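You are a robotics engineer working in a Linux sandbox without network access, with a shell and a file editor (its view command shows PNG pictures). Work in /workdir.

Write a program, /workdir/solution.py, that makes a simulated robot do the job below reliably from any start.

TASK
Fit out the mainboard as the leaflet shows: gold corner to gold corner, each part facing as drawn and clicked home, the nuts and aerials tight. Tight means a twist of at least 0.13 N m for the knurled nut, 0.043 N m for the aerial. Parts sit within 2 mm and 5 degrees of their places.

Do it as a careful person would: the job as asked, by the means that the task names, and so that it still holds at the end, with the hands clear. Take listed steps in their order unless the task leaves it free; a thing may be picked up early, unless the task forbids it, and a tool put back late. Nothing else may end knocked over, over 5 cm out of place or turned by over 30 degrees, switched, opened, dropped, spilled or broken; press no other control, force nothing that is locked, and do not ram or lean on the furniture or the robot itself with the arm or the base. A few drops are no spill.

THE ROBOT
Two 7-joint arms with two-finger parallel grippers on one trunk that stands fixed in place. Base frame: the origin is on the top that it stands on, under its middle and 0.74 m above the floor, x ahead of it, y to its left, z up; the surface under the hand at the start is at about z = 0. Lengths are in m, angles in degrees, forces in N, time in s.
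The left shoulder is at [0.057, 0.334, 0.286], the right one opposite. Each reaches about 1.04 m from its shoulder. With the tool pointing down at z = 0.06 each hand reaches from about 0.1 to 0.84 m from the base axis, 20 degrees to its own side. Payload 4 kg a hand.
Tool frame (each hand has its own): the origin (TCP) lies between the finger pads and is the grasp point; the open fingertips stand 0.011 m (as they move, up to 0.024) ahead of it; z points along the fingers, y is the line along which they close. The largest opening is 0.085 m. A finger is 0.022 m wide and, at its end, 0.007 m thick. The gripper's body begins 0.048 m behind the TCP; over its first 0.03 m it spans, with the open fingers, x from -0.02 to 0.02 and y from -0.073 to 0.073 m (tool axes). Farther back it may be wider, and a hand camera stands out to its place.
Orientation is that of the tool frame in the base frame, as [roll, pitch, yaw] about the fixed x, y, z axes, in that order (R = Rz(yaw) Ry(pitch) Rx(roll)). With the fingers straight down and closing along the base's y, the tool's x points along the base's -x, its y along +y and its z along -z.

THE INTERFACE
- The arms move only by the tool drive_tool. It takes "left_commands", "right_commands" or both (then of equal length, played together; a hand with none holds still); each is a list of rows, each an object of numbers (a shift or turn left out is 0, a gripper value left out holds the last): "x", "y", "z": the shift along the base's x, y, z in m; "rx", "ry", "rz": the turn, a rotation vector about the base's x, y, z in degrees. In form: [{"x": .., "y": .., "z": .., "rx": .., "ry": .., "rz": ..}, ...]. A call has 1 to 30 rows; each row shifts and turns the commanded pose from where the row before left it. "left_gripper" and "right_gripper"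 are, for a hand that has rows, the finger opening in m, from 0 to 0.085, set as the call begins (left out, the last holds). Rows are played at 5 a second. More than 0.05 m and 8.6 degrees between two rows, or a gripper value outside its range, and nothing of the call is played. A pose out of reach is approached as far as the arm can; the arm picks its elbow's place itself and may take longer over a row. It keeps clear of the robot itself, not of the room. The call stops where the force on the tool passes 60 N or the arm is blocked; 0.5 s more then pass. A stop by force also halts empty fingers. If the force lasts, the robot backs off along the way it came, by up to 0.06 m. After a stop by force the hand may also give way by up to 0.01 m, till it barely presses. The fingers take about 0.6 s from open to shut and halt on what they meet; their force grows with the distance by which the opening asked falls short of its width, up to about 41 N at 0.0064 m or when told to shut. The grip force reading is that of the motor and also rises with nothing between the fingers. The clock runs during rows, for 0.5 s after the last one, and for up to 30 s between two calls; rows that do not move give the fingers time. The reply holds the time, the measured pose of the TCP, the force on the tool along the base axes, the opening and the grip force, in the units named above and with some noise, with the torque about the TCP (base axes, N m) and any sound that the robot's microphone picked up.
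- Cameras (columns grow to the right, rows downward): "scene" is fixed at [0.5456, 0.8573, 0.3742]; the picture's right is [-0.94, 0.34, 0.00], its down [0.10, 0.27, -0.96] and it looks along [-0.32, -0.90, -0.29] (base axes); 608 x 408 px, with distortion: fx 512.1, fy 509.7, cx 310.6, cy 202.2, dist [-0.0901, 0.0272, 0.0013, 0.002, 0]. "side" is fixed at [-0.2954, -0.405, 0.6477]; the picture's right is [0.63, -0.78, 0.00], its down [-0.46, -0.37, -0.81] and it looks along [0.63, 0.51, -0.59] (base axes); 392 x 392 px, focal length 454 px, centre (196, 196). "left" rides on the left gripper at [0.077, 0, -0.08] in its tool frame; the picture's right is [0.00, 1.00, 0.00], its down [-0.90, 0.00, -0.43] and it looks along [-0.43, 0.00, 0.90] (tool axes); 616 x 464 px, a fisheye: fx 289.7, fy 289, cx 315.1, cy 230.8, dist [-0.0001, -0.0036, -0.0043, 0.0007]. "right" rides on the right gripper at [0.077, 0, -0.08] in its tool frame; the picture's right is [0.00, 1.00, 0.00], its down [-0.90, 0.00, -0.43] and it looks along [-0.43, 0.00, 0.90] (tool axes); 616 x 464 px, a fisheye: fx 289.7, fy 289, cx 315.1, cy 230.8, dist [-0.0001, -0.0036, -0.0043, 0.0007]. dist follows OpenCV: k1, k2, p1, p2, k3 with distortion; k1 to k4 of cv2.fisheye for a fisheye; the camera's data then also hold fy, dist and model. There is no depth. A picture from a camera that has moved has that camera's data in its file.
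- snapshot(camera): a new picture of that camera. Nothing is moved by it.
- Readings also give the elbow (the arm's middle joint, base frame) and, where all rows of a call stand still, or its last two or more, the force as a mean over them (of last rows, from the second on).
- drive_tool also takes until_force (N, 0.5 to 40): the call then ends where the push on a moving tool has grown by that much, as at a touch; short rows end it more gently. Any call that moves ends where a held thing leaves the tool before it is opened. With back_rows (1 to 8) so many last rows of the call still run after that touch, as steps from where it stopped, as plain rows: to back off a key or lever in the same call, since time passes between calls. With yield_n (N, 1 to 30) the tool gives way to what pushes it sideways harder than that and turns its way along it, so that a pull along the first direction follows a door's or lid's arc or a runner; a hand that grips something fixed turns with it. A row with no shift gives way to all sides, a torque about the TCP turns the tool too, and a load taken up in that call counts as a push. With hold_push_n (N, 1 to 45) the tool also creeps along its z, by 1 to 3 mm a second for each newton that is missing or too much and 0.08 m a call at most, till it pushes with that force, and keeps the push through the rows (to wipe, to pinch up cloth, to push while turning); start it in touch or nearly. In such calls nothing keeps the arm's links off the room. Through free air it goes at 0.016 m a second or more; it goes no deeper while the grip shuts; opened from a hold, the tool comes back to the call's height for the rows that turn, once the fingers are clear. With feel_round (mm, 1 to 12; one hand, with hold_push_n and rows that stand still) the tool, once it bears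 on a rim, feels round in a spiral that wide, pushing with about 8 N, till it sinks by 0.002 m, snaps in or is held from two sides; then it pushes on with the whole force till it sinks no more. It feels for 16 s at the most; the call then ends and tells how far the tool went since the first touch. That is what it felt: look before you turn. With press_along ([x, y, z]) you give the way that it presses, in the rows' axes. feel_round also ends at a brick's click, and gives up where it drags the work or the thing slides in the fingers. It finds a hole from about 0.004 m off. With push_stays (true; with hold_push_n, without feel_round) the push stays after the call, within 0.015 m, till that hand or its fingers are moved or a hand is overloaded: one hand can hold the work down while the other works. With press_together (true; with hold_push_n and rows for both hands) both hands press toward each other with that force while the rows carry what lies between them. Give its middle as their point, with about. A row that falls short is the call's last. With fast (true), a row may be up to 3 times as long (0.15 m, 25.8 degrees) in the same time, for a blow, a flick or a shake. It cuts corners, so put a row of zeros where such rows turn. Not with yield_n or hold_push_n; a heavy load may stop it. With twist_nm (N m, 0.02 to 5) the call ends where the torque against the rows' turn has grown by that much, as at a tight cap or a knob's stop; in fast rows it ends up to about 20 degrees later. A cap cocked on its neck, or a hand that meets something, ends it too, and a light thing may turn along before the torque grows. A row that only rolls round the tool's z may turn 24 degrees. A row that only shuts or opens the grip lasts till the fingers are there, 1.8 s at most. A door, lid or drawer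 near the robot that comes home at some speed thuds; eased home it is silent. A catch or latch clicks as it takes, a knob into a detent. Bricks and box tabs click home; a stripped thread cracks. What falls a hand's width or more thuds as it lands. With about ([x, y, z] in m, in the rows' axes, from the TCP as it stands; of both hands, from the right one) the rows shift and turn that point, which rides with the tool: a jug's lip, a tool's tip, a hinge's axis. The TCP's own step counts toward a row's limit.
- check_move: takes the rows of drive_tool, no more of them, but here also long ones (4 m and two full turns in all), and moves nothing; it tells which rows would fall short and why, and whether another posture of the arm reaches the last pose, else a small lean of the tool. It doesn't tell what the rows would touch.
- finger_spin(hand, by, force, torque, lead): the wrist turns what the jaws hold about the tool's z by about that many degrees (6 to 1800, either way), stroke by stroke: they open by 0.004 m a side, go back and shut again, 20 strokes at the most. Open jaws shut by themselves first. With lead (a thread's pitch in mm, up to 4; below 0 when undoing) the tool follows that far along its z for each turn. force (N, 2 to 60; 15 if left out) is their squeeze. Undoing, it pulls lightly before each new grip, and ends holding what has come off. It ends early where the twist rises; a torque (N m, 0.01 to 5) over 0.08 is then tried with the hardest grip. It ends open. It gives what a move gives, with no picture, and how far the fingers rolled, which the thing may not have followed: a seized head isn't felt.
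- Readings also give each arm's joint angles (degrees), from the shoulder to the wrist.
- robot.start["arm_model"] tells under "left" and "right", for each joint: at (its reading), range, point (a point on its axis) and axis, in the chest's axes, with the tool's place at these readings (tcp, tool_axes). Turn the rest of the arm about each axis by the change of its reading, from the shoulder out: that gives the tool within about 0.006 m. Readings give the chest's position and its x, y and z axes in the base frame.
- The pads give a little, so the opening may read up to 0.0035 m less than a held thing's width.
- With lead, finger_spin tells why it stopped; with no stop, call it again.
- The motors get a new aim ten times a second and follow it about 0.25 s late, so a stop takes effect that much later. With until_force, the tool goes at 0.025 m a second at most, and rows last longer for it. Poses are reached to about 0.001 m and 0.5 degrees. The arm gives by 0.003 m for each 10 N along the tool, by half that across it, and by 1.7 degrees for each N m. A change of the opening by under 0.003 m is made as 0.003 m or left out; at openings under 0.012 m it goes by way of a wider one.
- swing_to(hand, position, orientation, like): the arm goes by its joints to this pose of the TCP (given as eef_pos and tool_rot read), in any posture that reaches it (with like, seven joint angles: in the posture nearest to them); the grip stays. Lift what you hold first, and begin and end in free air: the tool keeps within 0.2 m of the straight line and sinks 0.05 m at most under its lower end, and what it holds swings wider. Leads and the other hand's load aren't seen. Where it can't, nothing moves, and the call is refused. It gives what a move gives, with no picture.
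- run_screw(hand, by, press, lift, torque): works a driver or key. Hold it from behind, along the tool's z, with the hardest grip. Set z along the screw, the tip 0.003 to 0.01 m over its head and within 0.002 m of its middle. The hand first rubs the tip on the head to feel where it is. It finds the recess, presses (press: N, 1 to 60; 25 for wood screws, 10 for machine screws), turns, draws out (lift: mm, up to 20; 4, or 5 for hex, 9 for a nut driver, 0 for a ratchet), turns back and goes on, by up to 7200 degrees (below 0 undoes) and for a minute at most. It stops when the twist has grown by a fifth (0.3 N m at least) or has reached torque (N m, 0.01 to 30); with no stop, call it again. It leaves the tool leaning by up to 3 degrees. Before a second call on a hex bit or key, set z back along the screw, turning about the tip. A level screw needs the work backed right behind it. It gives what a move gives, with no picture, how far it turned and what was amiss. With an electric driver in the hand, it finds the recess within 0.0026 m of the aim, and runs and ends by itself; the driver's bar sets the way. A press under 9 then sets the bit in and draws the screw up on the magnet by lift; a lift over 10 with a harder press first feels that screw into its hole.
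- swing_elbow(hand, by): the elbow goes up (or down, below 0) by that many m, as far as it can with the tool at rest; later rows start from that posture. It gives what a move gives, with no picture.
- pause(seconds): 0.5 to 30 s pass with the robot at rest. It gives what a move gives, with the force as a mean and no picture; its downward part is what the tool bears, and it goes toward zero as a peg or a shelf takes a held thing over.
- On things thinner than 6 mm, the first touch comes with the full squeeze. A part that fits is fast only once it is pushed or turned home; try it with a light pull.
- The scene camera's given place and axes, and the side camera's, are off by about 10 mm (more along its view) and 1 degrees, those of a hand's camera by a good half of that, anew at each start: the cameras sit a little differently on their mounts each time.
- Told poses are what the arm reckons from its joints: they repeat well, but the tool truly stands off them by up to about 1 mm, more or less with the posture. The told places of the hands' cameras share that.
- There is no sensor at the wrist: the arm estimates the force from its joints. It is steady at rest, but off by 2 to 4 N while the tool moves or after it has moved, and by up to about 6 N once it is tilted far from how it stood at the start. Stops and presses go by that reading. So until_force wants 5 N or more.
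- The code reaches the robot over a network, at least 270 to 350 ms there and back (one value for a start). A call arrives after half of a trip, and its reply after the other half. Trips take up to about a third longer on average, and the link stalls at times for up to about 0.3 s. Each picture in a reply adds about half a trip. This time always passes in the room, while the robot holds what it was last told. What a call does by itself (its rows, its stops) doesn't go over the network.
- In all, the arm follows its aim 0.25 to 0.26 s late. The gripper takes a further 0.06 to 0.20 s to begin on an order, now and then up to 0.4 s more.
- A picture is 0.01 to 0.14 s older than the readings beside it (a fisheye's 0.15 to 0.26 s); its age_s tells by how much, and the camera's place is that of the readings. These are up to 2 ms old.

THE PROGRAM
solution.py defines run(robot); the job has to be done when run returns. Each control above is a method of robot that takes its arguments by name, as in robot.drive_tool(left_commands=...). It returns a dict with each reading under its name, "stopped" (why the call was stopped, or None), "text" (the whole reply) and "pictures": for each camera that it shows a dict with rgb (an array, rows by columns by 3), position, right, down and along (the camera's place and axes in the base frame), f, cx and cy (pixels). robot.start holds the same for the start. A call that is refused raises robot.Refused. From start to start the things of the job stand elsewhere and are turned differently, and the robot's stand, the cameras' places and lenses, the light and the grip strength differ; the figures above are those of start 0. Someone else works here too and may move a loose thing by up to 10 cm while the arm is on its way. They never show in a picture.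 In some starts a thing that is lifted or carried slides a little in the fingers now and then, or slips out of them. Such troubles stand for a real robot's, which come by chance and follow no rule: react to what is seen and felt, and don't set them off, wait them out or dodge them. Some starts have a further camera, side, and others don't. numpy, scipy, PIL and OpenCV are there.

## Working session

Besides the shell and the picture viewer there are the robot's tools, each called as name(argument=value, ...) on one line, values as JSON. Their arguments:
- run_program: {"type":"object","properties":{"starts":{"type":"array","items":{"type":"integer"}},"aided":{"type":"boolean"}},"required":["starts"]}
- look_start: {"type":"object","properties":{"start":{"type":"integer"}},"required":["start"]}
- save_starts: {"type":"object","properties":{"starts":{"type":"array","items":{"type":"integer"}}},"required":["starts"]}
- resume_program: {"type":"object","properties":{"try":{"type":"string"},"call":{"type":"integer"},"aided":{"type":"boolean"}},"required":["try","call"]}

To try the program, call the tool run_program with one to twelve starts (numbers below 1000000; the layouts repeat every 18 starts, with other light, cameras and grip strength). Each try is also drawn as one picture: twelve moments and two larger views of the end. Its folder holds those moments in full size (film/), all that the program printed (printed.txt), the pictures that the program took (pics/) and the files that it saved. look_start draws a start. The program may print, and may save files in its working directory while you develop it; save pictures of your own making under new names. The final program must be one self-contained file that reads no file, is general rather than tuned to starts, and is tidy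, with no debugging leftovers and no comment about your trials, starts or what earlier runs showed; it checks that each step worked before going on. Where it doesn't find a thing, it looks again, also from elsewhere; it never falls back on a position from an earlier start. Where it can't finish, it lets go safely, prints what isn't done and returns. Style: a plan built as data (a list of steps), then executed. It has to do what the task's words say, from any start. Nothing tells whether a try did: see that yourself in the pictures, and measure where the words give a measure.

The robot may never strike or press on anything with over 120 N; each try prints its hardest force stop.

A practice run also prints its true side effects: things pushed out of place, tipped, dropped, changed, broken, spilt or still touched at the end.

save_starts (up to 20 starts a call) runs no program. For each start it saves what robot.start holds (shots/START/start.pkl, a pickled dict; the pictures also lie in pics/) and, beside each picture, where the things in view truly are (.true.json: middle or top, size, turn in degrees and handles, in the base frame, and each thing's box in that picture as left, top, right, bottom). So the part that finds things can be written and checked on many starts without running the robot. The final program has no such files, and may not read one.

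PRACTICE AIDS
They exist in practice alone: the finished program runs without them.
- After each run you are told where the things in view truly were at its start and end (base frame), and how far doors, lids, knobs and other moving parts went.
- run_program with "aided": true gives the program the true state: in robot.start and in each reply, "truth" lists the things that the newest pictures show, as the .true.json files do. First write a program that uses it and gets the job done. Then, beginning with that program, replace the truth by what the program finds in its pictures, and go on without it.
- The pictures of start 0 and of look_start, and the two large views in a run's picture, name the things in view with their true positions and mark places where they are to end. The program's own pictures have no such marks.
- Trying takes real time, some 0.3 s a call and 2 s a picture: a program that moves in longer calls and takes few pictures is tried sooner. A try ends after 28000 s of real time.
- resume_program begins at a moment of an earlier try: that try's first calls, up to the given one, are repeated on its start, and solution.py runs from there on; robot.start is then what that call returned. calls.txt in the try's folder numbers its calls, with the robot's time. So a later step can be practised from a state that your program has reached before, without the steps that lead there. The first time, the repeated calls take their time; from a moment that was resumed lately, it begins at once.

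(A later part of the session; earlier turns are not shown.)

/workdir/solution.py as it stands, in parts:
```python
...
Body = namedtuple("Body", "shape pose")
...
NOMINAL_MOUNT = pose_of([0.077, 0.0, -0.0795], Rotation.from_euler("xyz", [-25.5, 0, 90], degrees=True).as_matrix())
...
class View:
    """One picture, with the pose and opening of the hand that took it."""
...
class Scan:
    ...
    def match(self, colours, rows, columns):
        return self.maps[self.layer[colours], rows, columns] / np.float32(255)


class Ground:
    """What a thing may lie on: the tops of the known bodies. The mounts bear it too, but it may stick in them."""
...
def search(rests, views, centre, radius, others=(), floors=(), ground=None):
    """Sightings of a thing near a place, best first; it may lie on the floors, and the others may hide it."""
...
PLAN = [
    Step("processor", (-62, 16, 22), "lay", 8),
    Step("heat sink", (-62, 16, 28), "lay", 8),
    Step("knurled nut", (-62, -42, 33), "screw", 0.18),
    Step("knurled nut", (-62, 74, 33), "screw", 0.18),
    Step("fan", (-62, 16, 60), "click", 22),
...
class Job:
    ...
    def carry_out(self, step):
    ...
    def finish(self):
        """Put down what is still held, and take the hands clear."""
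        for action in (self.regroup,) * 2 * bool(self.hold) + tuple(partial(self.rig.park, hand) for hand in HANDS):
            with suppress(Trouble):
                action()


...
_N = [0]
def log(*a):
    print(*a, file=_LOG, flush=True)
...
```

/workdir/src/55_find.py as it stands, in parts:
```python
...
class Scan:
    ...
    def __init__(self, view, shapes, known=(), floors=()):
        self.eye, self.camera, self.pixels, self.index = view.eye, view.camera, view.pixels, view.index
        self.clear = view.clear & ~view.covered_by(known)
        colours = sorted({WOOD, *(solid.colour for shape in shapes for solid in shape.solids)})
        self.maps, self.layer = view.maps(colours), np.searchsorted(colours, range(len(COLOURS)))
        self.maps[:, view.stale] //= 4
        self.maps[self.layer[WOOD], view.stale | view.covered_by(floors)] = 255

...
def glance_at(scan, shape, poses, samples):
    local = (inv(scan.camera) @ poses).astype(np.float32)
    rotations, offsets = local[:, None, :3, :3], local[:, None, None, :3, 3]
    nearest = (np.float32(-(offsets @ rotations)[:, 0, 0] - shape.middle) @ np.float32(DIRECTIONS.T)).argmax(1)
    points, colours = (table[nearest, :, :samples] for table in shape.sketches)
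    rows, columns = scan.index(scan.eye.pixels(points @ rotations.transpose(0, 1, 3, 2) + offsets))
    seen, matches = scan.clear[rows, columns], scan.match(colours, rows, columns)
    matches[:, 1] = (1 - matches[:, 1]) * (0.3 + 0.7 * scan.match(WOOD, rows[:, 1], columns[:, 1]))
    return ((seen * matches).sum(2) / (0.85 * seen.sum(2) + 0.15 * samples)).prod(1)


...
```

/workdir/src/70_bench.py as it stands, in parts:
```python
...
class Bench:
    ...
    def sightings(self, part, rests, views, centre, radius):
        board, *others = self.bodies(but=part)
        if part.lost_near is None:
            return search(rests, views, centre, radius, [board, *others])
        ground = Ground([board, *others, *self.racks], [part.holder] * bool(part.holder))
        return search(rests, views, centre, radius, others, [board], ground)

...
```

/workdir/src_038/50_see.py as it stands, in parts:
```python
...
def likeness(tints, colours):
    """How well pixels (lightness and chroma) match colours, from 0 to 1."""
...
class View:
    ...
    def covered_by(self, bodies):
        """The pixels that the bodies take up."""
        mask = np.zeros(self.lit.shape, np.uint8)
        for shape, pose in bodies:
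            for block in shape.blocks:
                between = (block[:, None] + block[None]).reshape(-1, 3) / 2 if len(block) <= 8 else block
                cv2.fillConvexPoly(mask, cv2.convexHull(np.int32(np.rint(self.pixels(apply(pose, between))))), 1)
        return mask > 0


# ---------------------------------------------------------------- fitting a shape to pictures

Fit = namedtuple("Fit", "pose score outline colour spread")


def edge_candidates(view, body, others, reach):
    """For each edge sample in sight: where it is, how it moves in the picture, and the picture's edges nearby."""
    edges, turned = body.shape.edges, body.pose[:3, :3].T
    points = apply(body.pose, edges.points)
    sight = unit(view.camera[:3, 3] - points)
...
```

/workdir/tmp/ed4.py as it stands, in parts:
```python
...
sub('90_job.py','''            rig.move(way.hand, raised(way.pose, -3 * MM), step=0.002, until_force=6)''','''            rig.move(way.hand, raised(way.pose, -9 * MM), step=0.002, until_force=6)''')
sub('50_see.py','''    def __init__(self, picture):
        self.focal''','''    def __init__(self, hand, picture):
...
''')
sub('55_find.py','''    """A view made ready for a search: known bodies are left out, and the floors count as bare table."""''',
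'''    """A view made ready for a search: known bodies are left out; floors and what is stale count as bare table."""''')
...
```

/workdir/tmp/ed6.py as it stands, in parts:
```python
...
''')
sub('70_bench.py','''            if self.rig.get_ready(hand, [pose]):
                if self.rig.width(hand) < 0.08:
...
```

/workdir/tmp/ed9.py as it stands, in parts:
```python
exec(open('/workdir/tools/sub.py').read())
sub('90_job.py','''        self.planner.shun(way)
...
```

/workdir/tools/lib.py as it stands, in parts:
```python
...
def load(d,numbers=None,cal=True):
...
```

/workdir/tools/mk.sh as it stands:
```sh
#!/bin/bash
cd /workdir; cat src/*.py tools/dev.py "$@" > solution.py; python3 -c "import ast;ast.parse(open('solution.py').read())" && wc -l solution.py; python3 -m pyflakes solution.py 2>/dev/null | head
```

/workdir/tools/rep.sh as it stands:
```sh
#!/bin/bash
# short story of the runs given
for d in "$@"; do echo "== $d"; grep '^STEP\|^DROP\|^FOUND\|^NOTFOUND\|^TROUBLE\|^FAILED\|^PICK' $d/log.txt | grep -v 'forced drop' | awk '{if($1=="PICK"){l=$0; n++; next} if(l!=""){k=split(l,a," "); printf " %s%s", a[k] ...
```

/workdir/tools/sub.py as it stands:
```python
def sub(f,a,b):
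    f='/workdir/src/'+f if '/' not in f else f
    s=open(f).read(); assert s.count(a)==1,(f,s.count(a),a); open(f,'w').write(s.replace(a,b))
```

View /workdir/tmp/a.png

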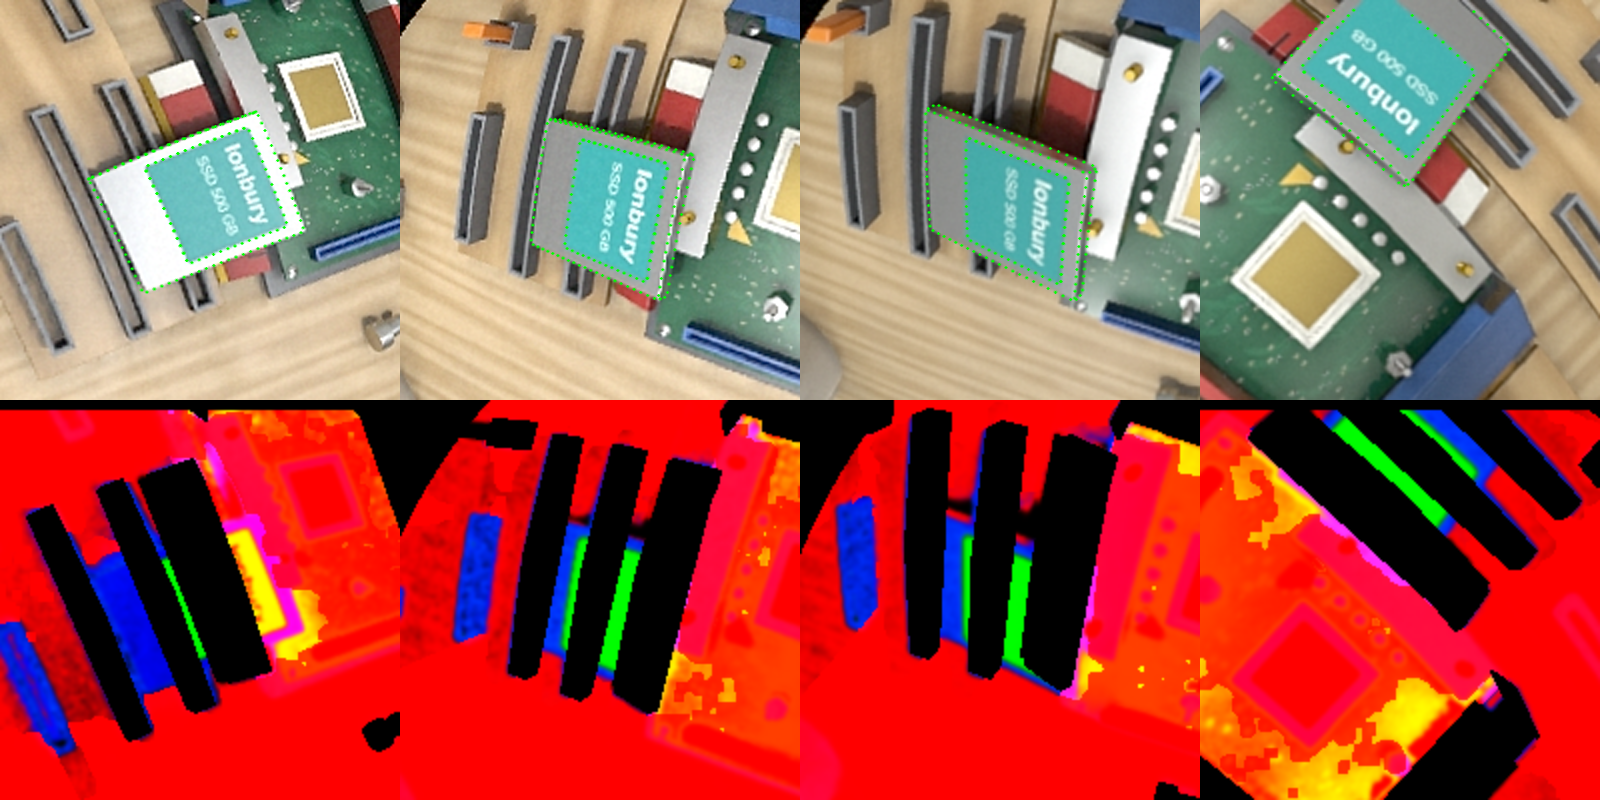

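```bash
cd /workdir; python3 - <<'E'
exec(open('/workdir/tools/sub.py').read())
sub('50_see.py','''        return mask > 0

''','''        return mask > 0

    def showing(self, bodies):
        """The pixels that the bodies take up, but for patches of another colour, where something lies on them."""
        mask = np.zeros_like(self.lit)
        for body in bodies:
            covered, odd = self.covered_by([body]), np.zeros(self.lit.shape, np.uint8)
            odd[covered] = likeness(np.float32(self.tints[covered])[:, None], np.unique(body.shape.skin.colours)).max(1) < 0.1
            mask |= covered & (cv2.morphologyEx(odd, cv2.MORPH_OPEN, np.ones((7, 7))) == 0)
        return mask

''')
sub('55_find.py','''        self.clear = view.clear & ~view.covered_by(known)
''','''        self.open = view.clear & ~(view.showing(known) if floors else view.covered_by(known))
        self.clear = view.clear & (cv2.dilate(np.uint8(self.open), np.ones((17, 17))) > 0) if floors else self.open
''')
sub('55_find.py','''    seen, matches = scan.clear[rows, columns]''','''    seen, matches = scan.open[rows, columns]''')
E
export OMP_NUM_THREADS=1 OPENBLAS_NUM_THREADS=1; python3 tools/ev.py '038_*,035_*' | cut -c1-140
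```

```text
 0 035_12/47 proces   z 10 t   3 | #0 r0.56 e 1.1    1 other 0.29 | close r0.58 e 1.3    2 yaw    1 (true r0.58) 9s
 1 035_12/91 heat s   z 46 t  17 | #0 r0.67 e 1.7   -1 other 0.35 | close r0.66 e 1.4   -1 yaw -179 (true r0.66) 12s
 2 035_12/105 knurle  z  9 t  78 | #0 r0.56 e 0.8    1 other 0.23 | close r0.57 e 0.9   -1 yaw -135 (true r0.57) 10s
 3 035_12/114 knurle  z  9 t  78 | #0 r0.49 e 1.6   -1 other 0.28 | close r0.45 e 0.8   -0 yaw -140 (true r0.45) 9s
 4 035_12/153 fan     z 50 t  73 | #0 r0.64 e 1.3   -0 other 0.37 | close r0.66 e 0.6   -0 yaw  -47 (true r0.66) 10s
 5 035_12/192 memory  z 29 t  90 | #0 r0.57 e 0.4    7 other 0.40 | close r0.59 e 1.2    8 yaw  -97 (true r0.59) 17s
 6 035_12/201 memory  z 25 t  72 | #0 r0.39 e 1.1    1 other 0.29 | close r0.54 e 1.2   -1 yaw   -0 (true r0.54) 15s
 7 035_13/49 proces   z 28 t   1 | #0 r0.48 e 1.3   -0 other 0.28 | close r0.51 e 1.4   -1 yaw   -1 (true r0.51) 11s
 8 035_13/101 heat s  z 46 t  11 | #0 r0.65 e 1.9    0 other 0.30 | close r0.64 e 2.2   -0 yaw    0 (true r0.64) 13s
 9 035_13/149 knurle  z 32 t   0 | #0 r0.57 e 2.5    8 other 0.49 | close r0.59 e 1.2    6 yaw  -87 (true r0.59) 11s
10 035_13/162 knurle  z 32 t   0 | MISS                other 0.63 | close r0.33 e35.6   49 yaw  -72 (true r0.13) 9s
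11 035_13/266 fan     z  8 t   0 | #0 r0.56 e 1.2    2 other 0.41 | close r0.59 e 0.7    0 yaw   90 (true r0.59) 8s
12 035_14/45 proces   z 25 t   0 | #0 r0.56 e 1.3    2 other 0.00 5s
13 035_14/96 heat s   z 19 t   0 | #0 r0.60 e 1.2    1 other 0.35 | close r0.61 e 0.4    0 yaw   -0 (true r0.61) 10s
14 035_14/109 knurle  z  9 t  78 | #0 r0.49 e 0.9    8 other 0.28 | close r0.49 e 0.4    7 yaw  107 (true r0.49) 9s
15 035_14/118 knurle  z  9 t  78 | #0 r0.50 e 1.2    1 other 0.21 | close r0.51 e 1.7   -0 yaw -135 (true r0.51) 9s
16 035_14/143 fan     z 37 t   8 | #0 r0.59 e 0.9   -1 other 0.41 | close r0.58 e 0.8   -0 yaw   89 (true r0.58) 10s
17 035_14/156 memory  z 25 t  69 | #0 r0.63 e 1.1    2 other 0.40 | close r0.62 e 1.2    2 yaw    0 (true r0.62) 16s
18 035_14/165 memory  z 28 t  83 | #0 r0.62 e 0.1    3 other 0.47 | close r0.59 e 0.2    0 yaw    0 (true r0.59) 16s
19 035_14/183 memory  z  4 t  90 | #0 r0.65 e 1.2    2 other 0.49 | close r0.64 e 1.1    0 yaw  103 (true r0.64) 12s
20 035_14/252 power   z 11 t 107 | #0 r0.66 e 1.5    6 other 0.31 | close r0.66 e 1.4    7 yaw   -2 (true r0.66) 13s
21 035_14/267 graphi  z 16 t  68 | #0 r0.47 e 5.6   11 other 0.41 | close r0.43 e 8.8   30 yaw -180 (true none) 10s
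22 035_15/45 proces   z 21 t   0 | #0 r0.53 e 0.5    2 other 0.00 | close r0.52 e 0.4    0 yaw   -0 (true r0.52) 9s
23 035_15/54 proces   z  3 t   0 | #0 r0.55 e 0.4    4 other 0.31 | close r0.57 e 0.2    0 yaw    0 (true r0.57) 9s
24 035_15/97 heat s   z 19 t   0 | #0 r0.57 e 1.2    0 other 0.30 | close r0.58 e 0.2    0 yaw -180 (true r0.58) 8s
25 035_15/112 knurle  z 32 t 180 | #0 r0.71 e 0.9   -1 other 0.21 | close r0.69 e 0.8    0 yaw  159 (true r0.69) 9s
26 035_15/139 knurle  z 10 t  90 | #0 r0.58 e 2.1   -3 other 0.36 | close r0.59 e 1.5   -0 yaw   90 (true r0.59) 9s
27 035_15/171 knurle  z 17 t  78 | #0 r0.56 e 0.5    0 other 0.37 | close r0.57 e 0.4   -0 yaw   44 (true r0.57) 11s
28 035_15/243 fan     z  8 t   0 | #0 r0.68 e 1.9    1 other 0.35 | close r0.67 e 1.3    0 yaw   -0 (true r0.67) 9s
29 035_15/270 fan     z  8 t 180 | #0 r0.84 e 2.0   -1 other 0.62 | close r0.82 e 1.5    0 yaw  -90 (true r0.82) 9s
30 035_15/285 memory  z 31 t  80 | #0 r0.71 e 1.1   -1 other 0.53 | close r0.67 e 0.9   -1 yaw   -0 (true r0.67) 18s
31 035_15/300 memory  z 23 t   7 | #0 r0.54 e 2.8    9 other 0.38 | close r0.53 e 1.6    2 yaw    0 (true r0.53) 12s
32 035_15/315 power   z 30 t  98 | #0 r0.68 e 1.1    5 other 0.46 | close r0.68 e 0.9    5 yaw   16 (true r0.68) 14s
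33 035_15/330 graphi  z 15 t  87 | #0 r0.77 e 1.0   -0 other 0.38 | close r0.75 e 1.2    3 yaw    0 (true r0.75) 13s
34 038_0/45 memory    z  4 t  90 | #0 r0.51 e 1.5    0 other 0.39 | close r0.53 e 1.3   -0 yaw  -18 (true r0.53) 13s
35 038_0/54 memory    z 16 t  47 | #0 r0.46 e 1.4   -0 other 0.27 | close r0.45 e 1.3    1 yaw   -1 (true r0.45) 14s
36 038_0/279 power    z  5 t  90 | #0 r0.61 e 0.8    4 other 0.23 | close r0.63 e 0.8    0 yaw -174 (true r0.63) 9s
37 038_0/294 graphi   z 40 t   0 | #0 r0.64 e 0.9    0 other 0.53 | close r0.62 e 0.7    0 yaw   -0 (true r0.62) 9s
38 038_0/307 drive    z 19 t  90 | #0 r0.72 e 1.2    0 other 0.41 | close r0.72 e 0.5   -0 yaw    0 (true r0.72) 10s
39 038_1/45 memory    z 26 t  28 | #0 r0.48 e 1.3    1 other 0.36 | close r0.46 e 1.7   -1 yaw   -0 (true r0.46) 12s
40 038_1/58 memory    z 23 t  90 | #0 r0.47 e 1.5    1 other 0.37 | close r0.49 e 1.5    0 yaw  -64 (true r0.49) 14s
41 038_1/67 memory    z 23 t  90 | #0 r0.45 e 1.5    0 other 0.37 | close r0.49 e 1.6    0 yaw  -40 (true r0.49) 14s
42 038_1/82 power     z  5 t  90 | #0 r0.50 e 0.8    7 other 0.29 | close r0.52 e 0.3    0 yaw   -3 (true r0.52) 8s
43 038_1/97 graphi    z 49 t  22 | #0 r0.56 e 1.3   -0 other 0.37 | close r0.58 e 2.2   -0 yaw   -0 (true r0.58) 10s
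44 038_1/110 drive    z 23 t  66 | #0 r0.70 e 0.8   -0 other 0.44 | close r0.68 e 1.0   -0 yaw   -0 (true r0.68) 10s
45 038_1/208 boot s   z 27 t   0 | #0 r0.41 e 2.0    6 other 0.14 | close r0.36 e12.5  169 yaw    0 (true none) 10s
46 038_1/221 aerial   z 29 t 105 | #0 r0.42 e 1.4    1 other 0.28 | close r0.43 e 1.2    0 yaw   81 (true r0.43) 8s
47 038_1/230 aerial   z 35 t   0 | #0 r0.53 e 1.6    2 other 0.33 | close r0.52 e 1.2    0 yaw  -44 (true r0.52) 7s
48 038_3/45 memory    z  7 t  70 | #0 r0.49 e 1.8   -1 other 0.35 | close r0.50 e 1.0   -0 yaw    1 (true r0.50) 14s
49 038_3/54 memory    z 26 t 106 | #0 r0.65 e 0.9   -0 other 0.42 | close r0.67 e 0.8   -2 yaw    0 (true r0.67) 17s
50 038_3/146 power    z 11 t  90 | #0 r0.57 e 0.9    3 other 0.33 | close r0.58 e 0.7    5 yaw -136 (true r0.58) 10s
51 038_3/161 graphi   z 20 t  52 | #0 r0.74 e 0.4    1 other 0.57 | close r0.75 e 0.2    1 yaw    1 (true r0.75) 11s
52 038_3/228 drive    z 28 t  77 | #4 r0.39 e15.9   26 other 0.46 | close r0.61 e 0.7   -1 yaw    1 (true r0.61) 10s
53 038_4/47 memory    z 23 t   6 | #0 r0.58 e 2.2   -4 other 0.41 | close r0.58 e 1.3   -0 yaw   -0 (true r0.58) 13s
54 038_4/60 memory    z 23 t  90 | #0 r0.43 e 1.2    1 other 0.31 | close r0.44 e 1.6    0 yaw  170 (true r0.44) 15s
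55 038_4/75 power     z  5 t  90 | #0 r0.57 e 1.0   -0 other 0.37 | close r0.62 e 1.1   -0 yaw -111 (true r0.62) 9s
56 038_4/90 graphi    z 42 t 112 | #0 r0.71 e 0.9   -1 other 0.52 | close r0.72 e 0.7    0 yaw    0 (true r0.72) 12s
57 038_4/105 drive    z 35 t 103 | #0 r0.67 e 0.7    0 other 0.39 | close r0.68 e 0.6    0 yaw    0 (true r0.68) 11s
58 038_4/203 boot s   z 17 t  90 | #0 r0.56 e 0.7   -3 other 0.13 | close r0.55 e 0.4   -0 yaw   -0 (true r0.55) 11s
59 038_4/220 aerial   z 25 t  90 | #0 r0.49 e 1.0   -0 other 0.22 | close r0.50 e 0.8    0 yaw  -91 (true r0.50) 9s
60 038_4/229 aerial   z 23 t  71 | #0 r0.58 e 1.1   -1 other 0.28 | close r0.60 e 0.8   -0 yaw -150 (true r0.60) 9s
```

```bash
cd /workdir; python3 - <<'E'
exec(open('/workdir/tools/sub.py').read())
sub('70_bench.py','''        ground = Ground([board, *others, *self.racks], [part.holder] * bool(part.holder))
        return search(rests, views, centre, radius, others, [board], ground)''','''        holders = [part.holder] * bool(part.holder)
        return search(rests, views, centre, radius, others + holders, [board], Ground([board, *others, *self.racks], holders))''')
E
export OMP_NUM_THREADS=1 OPENBLAS_NUM_THREADS=1; python3 tools/ev.py '038_*,035_*' 0 7 22 23 31 34 35 37 39 40 41 45 48 52 53 54 | cut -c1-140
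cat > tools/res.py <<'E'


# ---- resume at a loss (development only)
import glob as _glob
def _view(d, n, eyes):
    r = _pk.load(open(f'{d}/v{n:03d}.pkl', 'rb')); h = r['hand']
    v = View(eyes[h], r['pic'], r['rd'][h + '_eef_pos'], r['rd'][h + '_gripper_width']); v.number = n; v.truth = r['truth']
    return v
def run(robot):
    d, n, steps = _RESUME
    d = '/workdir/runs/' + d
    job = Job(robot); b = job.bench
    L = _pk.load(open(f'{d}/lost{n:03d}.pkl', 'rb'))
    for k in range(n - 1, 0, -1):
        r = _pk.load(open(f'{d}/v{k:03d}.pkl', 'rb'))
        if job.rig.eyes[r['hand']].mount is NOMINAL_MOUNT: job.rig.eyes[r['hand']].mount = r['mount']
    b.board, b.heights = L['board'], L['heights']
    for p, (name, pose, seat, holder, near, was) in zip(b.parts, L['parts']):
        h = [r.holder for r in p.kind.rests if r.holder]
        p.pose, p.seat, p.holder, p.lost_near, p.was = pose, seat, None if holder is None else Body(h[0], holder), near, None if was is None else Body(p.kind.shape, was)
    b.racks = [Body(p.kind.rack, p.holder.pose) for p in b.parts if p.kind.rack and p.holder]
    b.overview = [_view(d, k, job.rig.eyes) for k in L['overview']]
    for v in b.overview: _pk.dump(_pk.load(open(f'{d}/v{v.number:03d}.pkl', 'rb')), open(f'v{v.number:03d}.pkl', 'wb'))
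    _N[0] = n
    for k in steps:
        print(PLAN[k].kind, job.carry_out(PLAN[k]))
    job.finish()
E
cat > tools/mkres.py <<'E'
"python3 tools/mkres.py rundir lostN step... : builds solution.py and prints the call to resume at"
import sys,re,subprocess
d,n=sys.argv[1],int(sys.argv[2]); clock=0
for l in open(f'/workdir/runs/{d}/log.txt'):
    if l.startswith(f'  look {n-1} '): break
    m=re.match(r'    (\d+) ',l)
    if m: clock=int(m[1])
C=[l.split() for l in open(f'/workdir/runs/{d}/calls.txt')]
call=[c for c in C if c[0].isdigit() and float(c[1])>=clock-1 and c[3]=='snapshot'][0]
open('/workdir/tmp/resarg.py','w').write(f"_RESUME = {(d,n,[int(x) for x in sys.argv[3:]])!r}\n")
subprocess.run(['bash','/workdir/tools/mk.sh','tools/res.py','tmp/resarg.py']); print(call)
E
python3 tools/mkres.py 038_start0 45 5 6
```

```text
 0 035_12/47 proces   z 10 t   3 | #0 r0.59 e 1.2    2 other 0.00 | close r0.60 e 1.4    2 yaw    1 (true r0.60) 8s
 7 035_13/49 proces   z 28 t   1 | #0 r0.48 e 1.3   -0 other 0.35 | close r0.51 e 1.7   -1 yaw   -1 (true r0.51) 10s
22 035_15/45 proces   z 21 t   0 | #0 r0.53 e 0.5    1 other 0.20 | close r0.53 e 0.4    0 yaw   -0 (true r0.53) 10s
23 035_15/54 proces   z  3 t   0 | #0 r0.56 e 0.4    4 other 0.19 | close r0.57 e 0.2    0 yaw    0 (true r0.57) 11s
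31 035_15/300 memory  z 23 t   7 | #0 r0.51 e 1.8    2 other 0.34 | close r0.52 e 1.5    1 yaw    0 (true r0.52) 15s
34 038_0/45 memory    z  4 t  90 | #0 r0.51 e 1.4    0 other 0.39 | close r0.53 e 1.3   -0 yaw  -15 (true r0.53) 14s
35 038_0/54 memory    z 16 t  47 | #0 r0.46 e 1.7    2 other 0.36 | close r0.45 e 1.3    1 yaw   -1 (true r0.45) 14s
37 038_0/294 graphi   z 40 t   0 | #0 r0.61 e 1.0    0 other 0.49 | close r0.64 e 0.7    0 yaw   -0 (true r0.64) 10s
39 038_1/45 memory    z 26 t  28 | #0 r0.54 e 1.6    1 other 0.41 | close r0.52 e 5.1  -16 yaw   -0 (true r0.52) 13s
40 038_1/58 memory    z 23 t  90 | #0 r0.48 e 1.5    1 other 0.38 | close r0.50 e 1.5    0 yaw  -61 (true r0.50) 16s
41 038_1/67 memory    z 23 t  90 | #0 r0.46 e 1.5    1 other 0.38 | close r0.50 e 1.6    0 yaw  -37 (true r0.50) 16s
45 038_1/208 boot s   z 27 t   0 | #0 r0.42 e16.3  161 other 0.16 | close r0.36 e 1.2    0 yaw  178 (true r0.36) 11s
48 038_3/45 memory    z  7 t  70 | #0 r0.49 e 1.8   -1 other 0.28 | close r0.50 e 1.0   -0 yaw    1 (true r0.50) 16s
52 038_3/228 drive    z 28 t  77 | #0 r0.62 e 0.8   -0 other 0.46 | close r0.61 e 0.7   -1 yaw    1 (true r0.61) 11s
53 038_4/47 memory    z 23 t   6 | #0 r0.60 e 1.7   -5 other 0.33 | close r0.59 e 1.2   -6 yaw   -0 (true r0.59) 14s
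54 038_4/60 memory    z 23 t  90 | #0 r0.46 e 1.2    1 other 0.31 | close r0.47 e 1.6    0 yaw  170 (true r0.47) 16s
2190 solution.py
['294', '636.1', 's', 'snapshot']
```

resume_program(try="038_start0", call=294, aided=true)

```text
start 0: the program crashed; ended at 636 s after 0 calls; force stops 0; side effects: none; picture: runs/039_start0/film.png
truly, at the start (base frame, m): mainboard test stand middle [0.195, 0.044, 0.021], turned -91.0 degrees; processor middle [0.468, 0.019, 0.021], turned -90.0 degrees; heat sink middle [0.372, -0.003, 0.019], turned 158.0 degrees; memory module middle [0.293, 0.274, 0.023], turned -90.0 degrees; memory module middle [0.293, 0.316, 0.023], turned -90.0 degrees; graphics card middle [0.462, 0.123, 0.04], turned -90.0 degrees; power module middle [0.383, 0.178, 0.005], turned 85.0 degrees; solid-state drive middle [0.273, 0.36, 0.056], turned -90.0 degrees; boot stick middle [0.359, 0.358, 0.027], turned -90.0 degrees; small fan middle [0.459, -0.171, 0.008], turned 109.0 degrees; knurled nut middle [0.04, -0.084, 0.01], turned 131.0 degrees; aerial middle [0.443, 0.32, 0.041], turned -90.0 degrees; knurled nut middle [0.221, -0.162, 0.01], turned 42.0 degrees; aerial middle [0.418, 0.364, 0.041], turned -90.0 degrees; mainboard leaflet middle [0.614, 0.097, 0.133], turned -91.0 degrees; torn diaphragm middle [0.328, -0.258, 0.007], turned -90.0 degrees
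truly, at the end (base frame, m): mainboard test stand middle [0.195, 0.044, 0.021], turned -91.0 degrees; processor middle [0.468, 0.019, 0.021], turned -90.0 degrees; heat sink middle [0.372, -0.003, 0.019], turned 158.0 degrees; memory module middle [0.282, 0.235, 0.004], turned -50.0 degrees; memory module middle [0.293, 0.316, 0.023], turned -90.0 degrees; graphics card middle [0.462, 0.123, 0.04], turned -90.0 degrees; power module middle [0.383, 0.178, 0.005], turned 85.0 degrees; solid-state drive middle [0.273, 0.36, 0.056], turned -90.0 degrees; boot stick middle [0.359, 0.358, 0.027], turned -90.0 degrees; small fan middle [0.459, -0.171, 0.008], turned 109.0 degrees; knurled nut middle [0.04, -0.084, 0.01], turned 131.0 degrees; aerial middle [0.443, 0.32, 0.041], turned -90.0 degrees; knurled nut middle [0.221, -0.162, 0.01], turned 42.0 degrees; aerial middle [0.418, 0.364, 0.041], turned -90.0 degrees; scrap tray middle [0.368, -0.625, 0.011], turned -90.0 degrees; new diaphragm middle [0.238, -0.265, 0.007], turned -90.0 degrees
Traceback (most recent call last):
  File "solution.py", line 2174, in run
    job = Job(robot); b = job.bench
  File "solution.py", line 1771, in __init__
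    self.rig = Rig(robot)
               ~~~^^^^^^^
  File "solution.py", line 1061, in __init__
    self.eyes = {hand: Eye(hand, robot.start["pictures"][hand]) for hand in HANDS}
                                 ~~~~~~~~~~~~~~~~~~~~~~~^^^^^^
KeyError: 'right'
```

```bash
cd /workdir; python3 - <<'E'
exec(open('/workdir/tools/sub.py').read())
sub('/workdir/tools/res.py','''    job = Job(robot); b = job.bench
''','''    robot.start["pictures"] = {r['hand']: r['pic'] for r in (_pk.load(open(f'{d}/v{k:03d}.pkl', 'rb')) for k in (0, 15, 14))}
    if "arm_model" not in robot.start: robot.start["arm_model"] = _pk.load(open(f"/workdir/shots/{int(d.split('start')[1]) % 18}/start.pkl", 'rb'))["arm_model"]
    job = Job(robot); b = job.bench
''')
E
python3 tools/mkres.py 038_start0 45 5 6; mkdir -p tmp/dry; cd tmp/dry; python3 - <<'E'
import pickle,runpy
class Rb:
    class Refused(Exception): pass
    start=pickle.load(open('/workdir/shots/0/start.pkl','rb'))
    def __getattr__(s,n): raise SystemExit('first call '+n)
runpy.run_path('/workdir/solution.py')['run'](Rb())
E
```

```text
2192 solution.py
['294', '636.1', 's', 'snapshot']first call drive_tool
```

resume_program(try="038_start0", call=294, aided=true)

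```text
start 0: the program ran to its end; ended at 1069 s after 190 calls; force stops 0; side effects: none; picture: runs/040_start0/film.png
truly, at the start (base frame, m): mainboard test stand middle [0.195, 0.044, 0.021], turned -91.0 degrees; processor middle [0.468, 0.019, 0.021], turned -90.0 degrees; heat sink middle [0.372, -0.003, 0.019], turned 158.0 degrees; memory module middle [0.293, 0.274, 0.023], turned -90.0 degrees; memory module middle [0.293, 0.316, 0.023], turned -90.0 degrees; graphics card middle [0.462, 0.123, 0.04], turned -90.0 degrees; power module middle [0.383, 0.178, 0.005], turned 85.0 degrees; solid-state drive middle [0.273, 0.36, 0.056], turned -90.0 degrees; boot stick middle [0.359, 0.358, 0.027], turned -90.0 degrees; small fan middle [0.459, -0.171, 0.008], turned 109.0 degrees; knurled nut middle [0.04, -0.084, 0.01], turned 131.0 degrees; aerial middle [0.443, 0.32, 0.041], turned -90.0 degrees; knurled nut middle [0.221, -0.162, 0.01], turned 42.0 degrees; aerial middle [0.418, 0.364, 0.041], turned -90.0 degrees; mainboard leaflet middle [0.614, 0.097, 0.133], turned -91.0 degrees; torn diaphragm middle [0.328, -0.258, 0.007], turned -90.0 degrees
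truly, at the end (base frame, m): mainboard test stand middle [0.195, 0.044, 0.021], turned -91.0 degrees; processor middle [0.468, 0.019, 0.021], turned -90.0 degrees; heat sink middle [0.372, -0.003, 0.019], turned 158.0 degrees; memory module middle [0.207, 0.019, 0.037], turned -91.0 degrees; memory module middle [0.207, 0.044, 0.037], turned -91.0 degrees; graphics card middle [0.462, 0.123, 0.04], turned -90.0 degrees; power module middle [0.383, 0.178, 0.005], turned 85.0 degrees; solid-state drive middle [0.273, 0.36, 0.056], turned -90.0 degrees; boot stick middle [0.359, 0.358, 0.027], turned -90.0 degrees; small fan middle [0.459, -0.171, 0.008], turned 109.0 degrees; knurled nut middle [0.04, -0.084, 0.01], turned 131.0 degrees; aerial middle [0.443, 0.32, 0.041], turned -90.0 degrees; knurled nut middle [0.221, -0.162, 0.01], turned 42.0 degrees; aerial middle [0.418, 0.364, 0.041], turned -90.0 degrees; air valve middle [0.298, 0.535, 0.018], turned -90.0 degrees; air filter middle [0.298, 0.59, 0.01], turned -90.0 degrees
memory module True
memory module True
```

```bash
cd /workdir; tools/rep.sh runs/040_start0 | cut -c1-600; awk '/slide$/,/TROUBLE|AGAIN/' runs/040_start0/log.txt | cut -c1-200 | head -24; grep '^PICK\|^FOUND' runs/040_start0/log.txt | cut -c1-150; python3 tools/mkres.py 038_start3 45 5 6
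```

```text
== runs/040_start0

memory module: <[282 235 3] err [-0.4 0.4 -1.2] tilt 90/90> fit
memory module: slide <[276 221 2] err [-0.9 0.9 -1.6] tilt 90/90> pass
PICK memory module 14.5 2.5 right 12 [0.28 0.24 0.03] [-0. -0. -1.] slide
    819 drive l n7  p[254.   43.8 330.3] q[  0  36 -72  84   9  94 109] Fz-2.3 w16.8 
    826 swing l n0  p[299.6 559.9 360.1] q[-14   2  32  95  -1  83   6] Fz1.0 w16.8 
    830 swing r n0  p[281.5 236.  330.3] q[ 66  46  -8  34   6 100  19] Fz0.8 w85.3 
    832 drive r n1 {'right_gripper': 0.012} p[281.6 235.3 329.5] q[ 66  45  -8  35   6 100  19] Fz1.1 w12.0 
    834 drive r n7  p[281.5 235.8  81.4] q[65 53 -8 67  8 61 16] Fz0.5 w12.0 
  look 55 right
FIT hover memory module v55 s0.65 o0.57 c0.73 at [282. 235.   3.] err [ 0.1 -0.4 -1.4] yaw 115 tilt 90/90
    838 drive r n3  p[282.3 234.4  41.4] q[64 56 -8 68  8 57 17] Fz0.6 w12.0 
    840 drive r n12 {'until_force': 6} p[282.5 235.2  31.4] q[64 56 -8 69  8 55 17] Fz2.0 w12.0 stopped in row 6 (right hand): UF
    842 drive r n5 {'hold_push_n': 8, 'press_along': [0, 0, -1]} p[276.5 219.9  31.5] q[64 54 -8 74  8 52 16] Fz6.1 w12.0 
    843 drive r n3  p[275.7 216.7  76.7] q[64 50 -9 72  8 57 16] Fz-1.2 w12.0 
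    845 drive r n7  p[275.2 216.4 329.7] q[ 65  41 -10  43   7  96  19] Fz-0.2 w12.0 
    850 swing r n0  p[ 299.2 -560.4  359.8] q[-2  2 45 95 -2 83  7] Fz-0.5 w12.0 
    853 swing l n0  p[259.1 250.5 330. ] q[-13 -14 -25 113  -6  80  15] Fz0.1 w16.8 
    855 drive l n1 {'left_gripper': 0.085} p[259.1 249.7 329.8] q[-13 -14 -25 113  -6  80  14] Fz-0.3 w84.8 
    857 drive l n4  p[259.4 250.5 258.6] q[-12 -10 -28 124  -5  66  12] Fz0.8 w84.8 
  look 56 left
AGAIN 56 1
FOUND memory module 15s at [282. 235.   3.] err [-0.4  0.4 -1.2] yaw -9 tilt 90/90
PICK memory module 7.4 4.8 left 23 [0.32 0.32 0.05] [-0.45 -0.   -0.89] fit
PICK memory module 14.5 2.5 right 12 [0.28 0.24 0.03] [-0. -0. -1.] slide
FOUND memory module 15s at [276. 221.   2.] err [-0.9  0.9 -1.6] yaw -53 tilt 90/90
PICK memory module 9.7 1.8 left 50 [0.33 0.22 0.02] [ 0. -0. -1.] pass
2192 solution.py
['291', '644.7', 's', 'snapshot']
```

resume_program(try="038_start3", call=291, aided=true)

```text
start 3: the program ran to its end; ended at 1201 s after 239 calls; force stops 0; side effects: none; picture: runs/041_start3/film.png
truly, at the start (base frame, m): mainboard test stand middle [0.303, -0.06, 0.021], turned -91.0 degrees; processor middle [0.47, -0.133, 0.021], turned -95.0 degrees; heat sink middle [0.087, -0.155, 0.019], turned 169.0 degrees; memory module middle [0.293, 0.124, 0.023], turned -90.0 degrees; memory module middle [0.293, 0.166, 0.023], turned -90.0 degrees; graphics card middle [0.462, -0.027, 0.04], turned -90.0 degrees; power module middle [0.344, 0.267, 0.005], turned -107.0 degrees; solid-state drive middle [0.273, 0.21, 0.056], turned -90.0 degrees; boot stick middle [0.359, 0.208, 0.027], turned -90.0 degrees; small fan middle [0.283, -0.252, 0.008], turned 71.0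 degrees; knurled nut middle [0.442, -0.216, 0.01], turned 119.0 degrees; aerial middle [0.443, 0.17, 0.041], turned -90.0 degrees; knurled nut middle [0.159, -0.007, 0.01], turned -84.0 degrees; aerial middle [0.418, 0.214, 0.041], turned -90.0 degrees; mainboard leaflet middle [0.622, -0.059, 0.133], turned -89.0 degrees; display module middle [0.426, 0.38, 0.007], turned -90.0 degrees
truly, at the end (base frame, m): mainboard test stand middle [0.303, -0.06, 0.021], turned -91.0 degrees; processor middle [0.47, -0.133, 0.021], turned -95.0 degrees; heat sink middle [0.087, -0.155, 0.019], turned 169.0 degrees; memory module middle [0.315, -0.085, 0.037], turned -91.0 degrees; memory module middle [0.315, -0.06, 0.037], turned -91.0 degrees; graphics card middle [0.462, -0.027, 0.04], turned -90.0 degrees; power module middle [0.344, 0.267, 0.005], turned -107.0 degrees; solid-state drive middle [0.273, 0.21, 0.056], turned -90.0 degrees; boot stick middle [0.359, 0.208, 0.027], turned -90.0 degrees; small fan middle [0.283, -0.252, 0.008], turned 71.0 degrees; knurled nut middle [0.442, -0.216, 0.01], turned 119.0 degrees; aerial middle [0.443, 0.17, 0.041], turned -90.0 degrees; knurled nut middle [0.159, -0.007, 0.01], turned -84.0 degrees; aerial middle [0.418, 0.214, 0.041], turned -90.0 degrees; transformer middle [0.363, 0.487, 0.019], turned -90.0 degrees; relay middle [0.298, 0.497, 0.01], turned -90.0 degrees
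memory module True
memory module True
```

```bash
cd /workdir; tools/rep.sh runs/041_start3 | cut -c1-600; bash tools/mk.sh
```

```text
== runs/041_start3

memory module: <[295 88 7] err [-1 -0.2 -0.3] tilt 70/70> slide <[298 163 29] err [-0.4 -0.2 -0.1] tilt 11/11> fit
memory module: slide <[232 94 5] err [-1.2 -0 -1.3] tilt 97/96> pass
2162 solution.py
```

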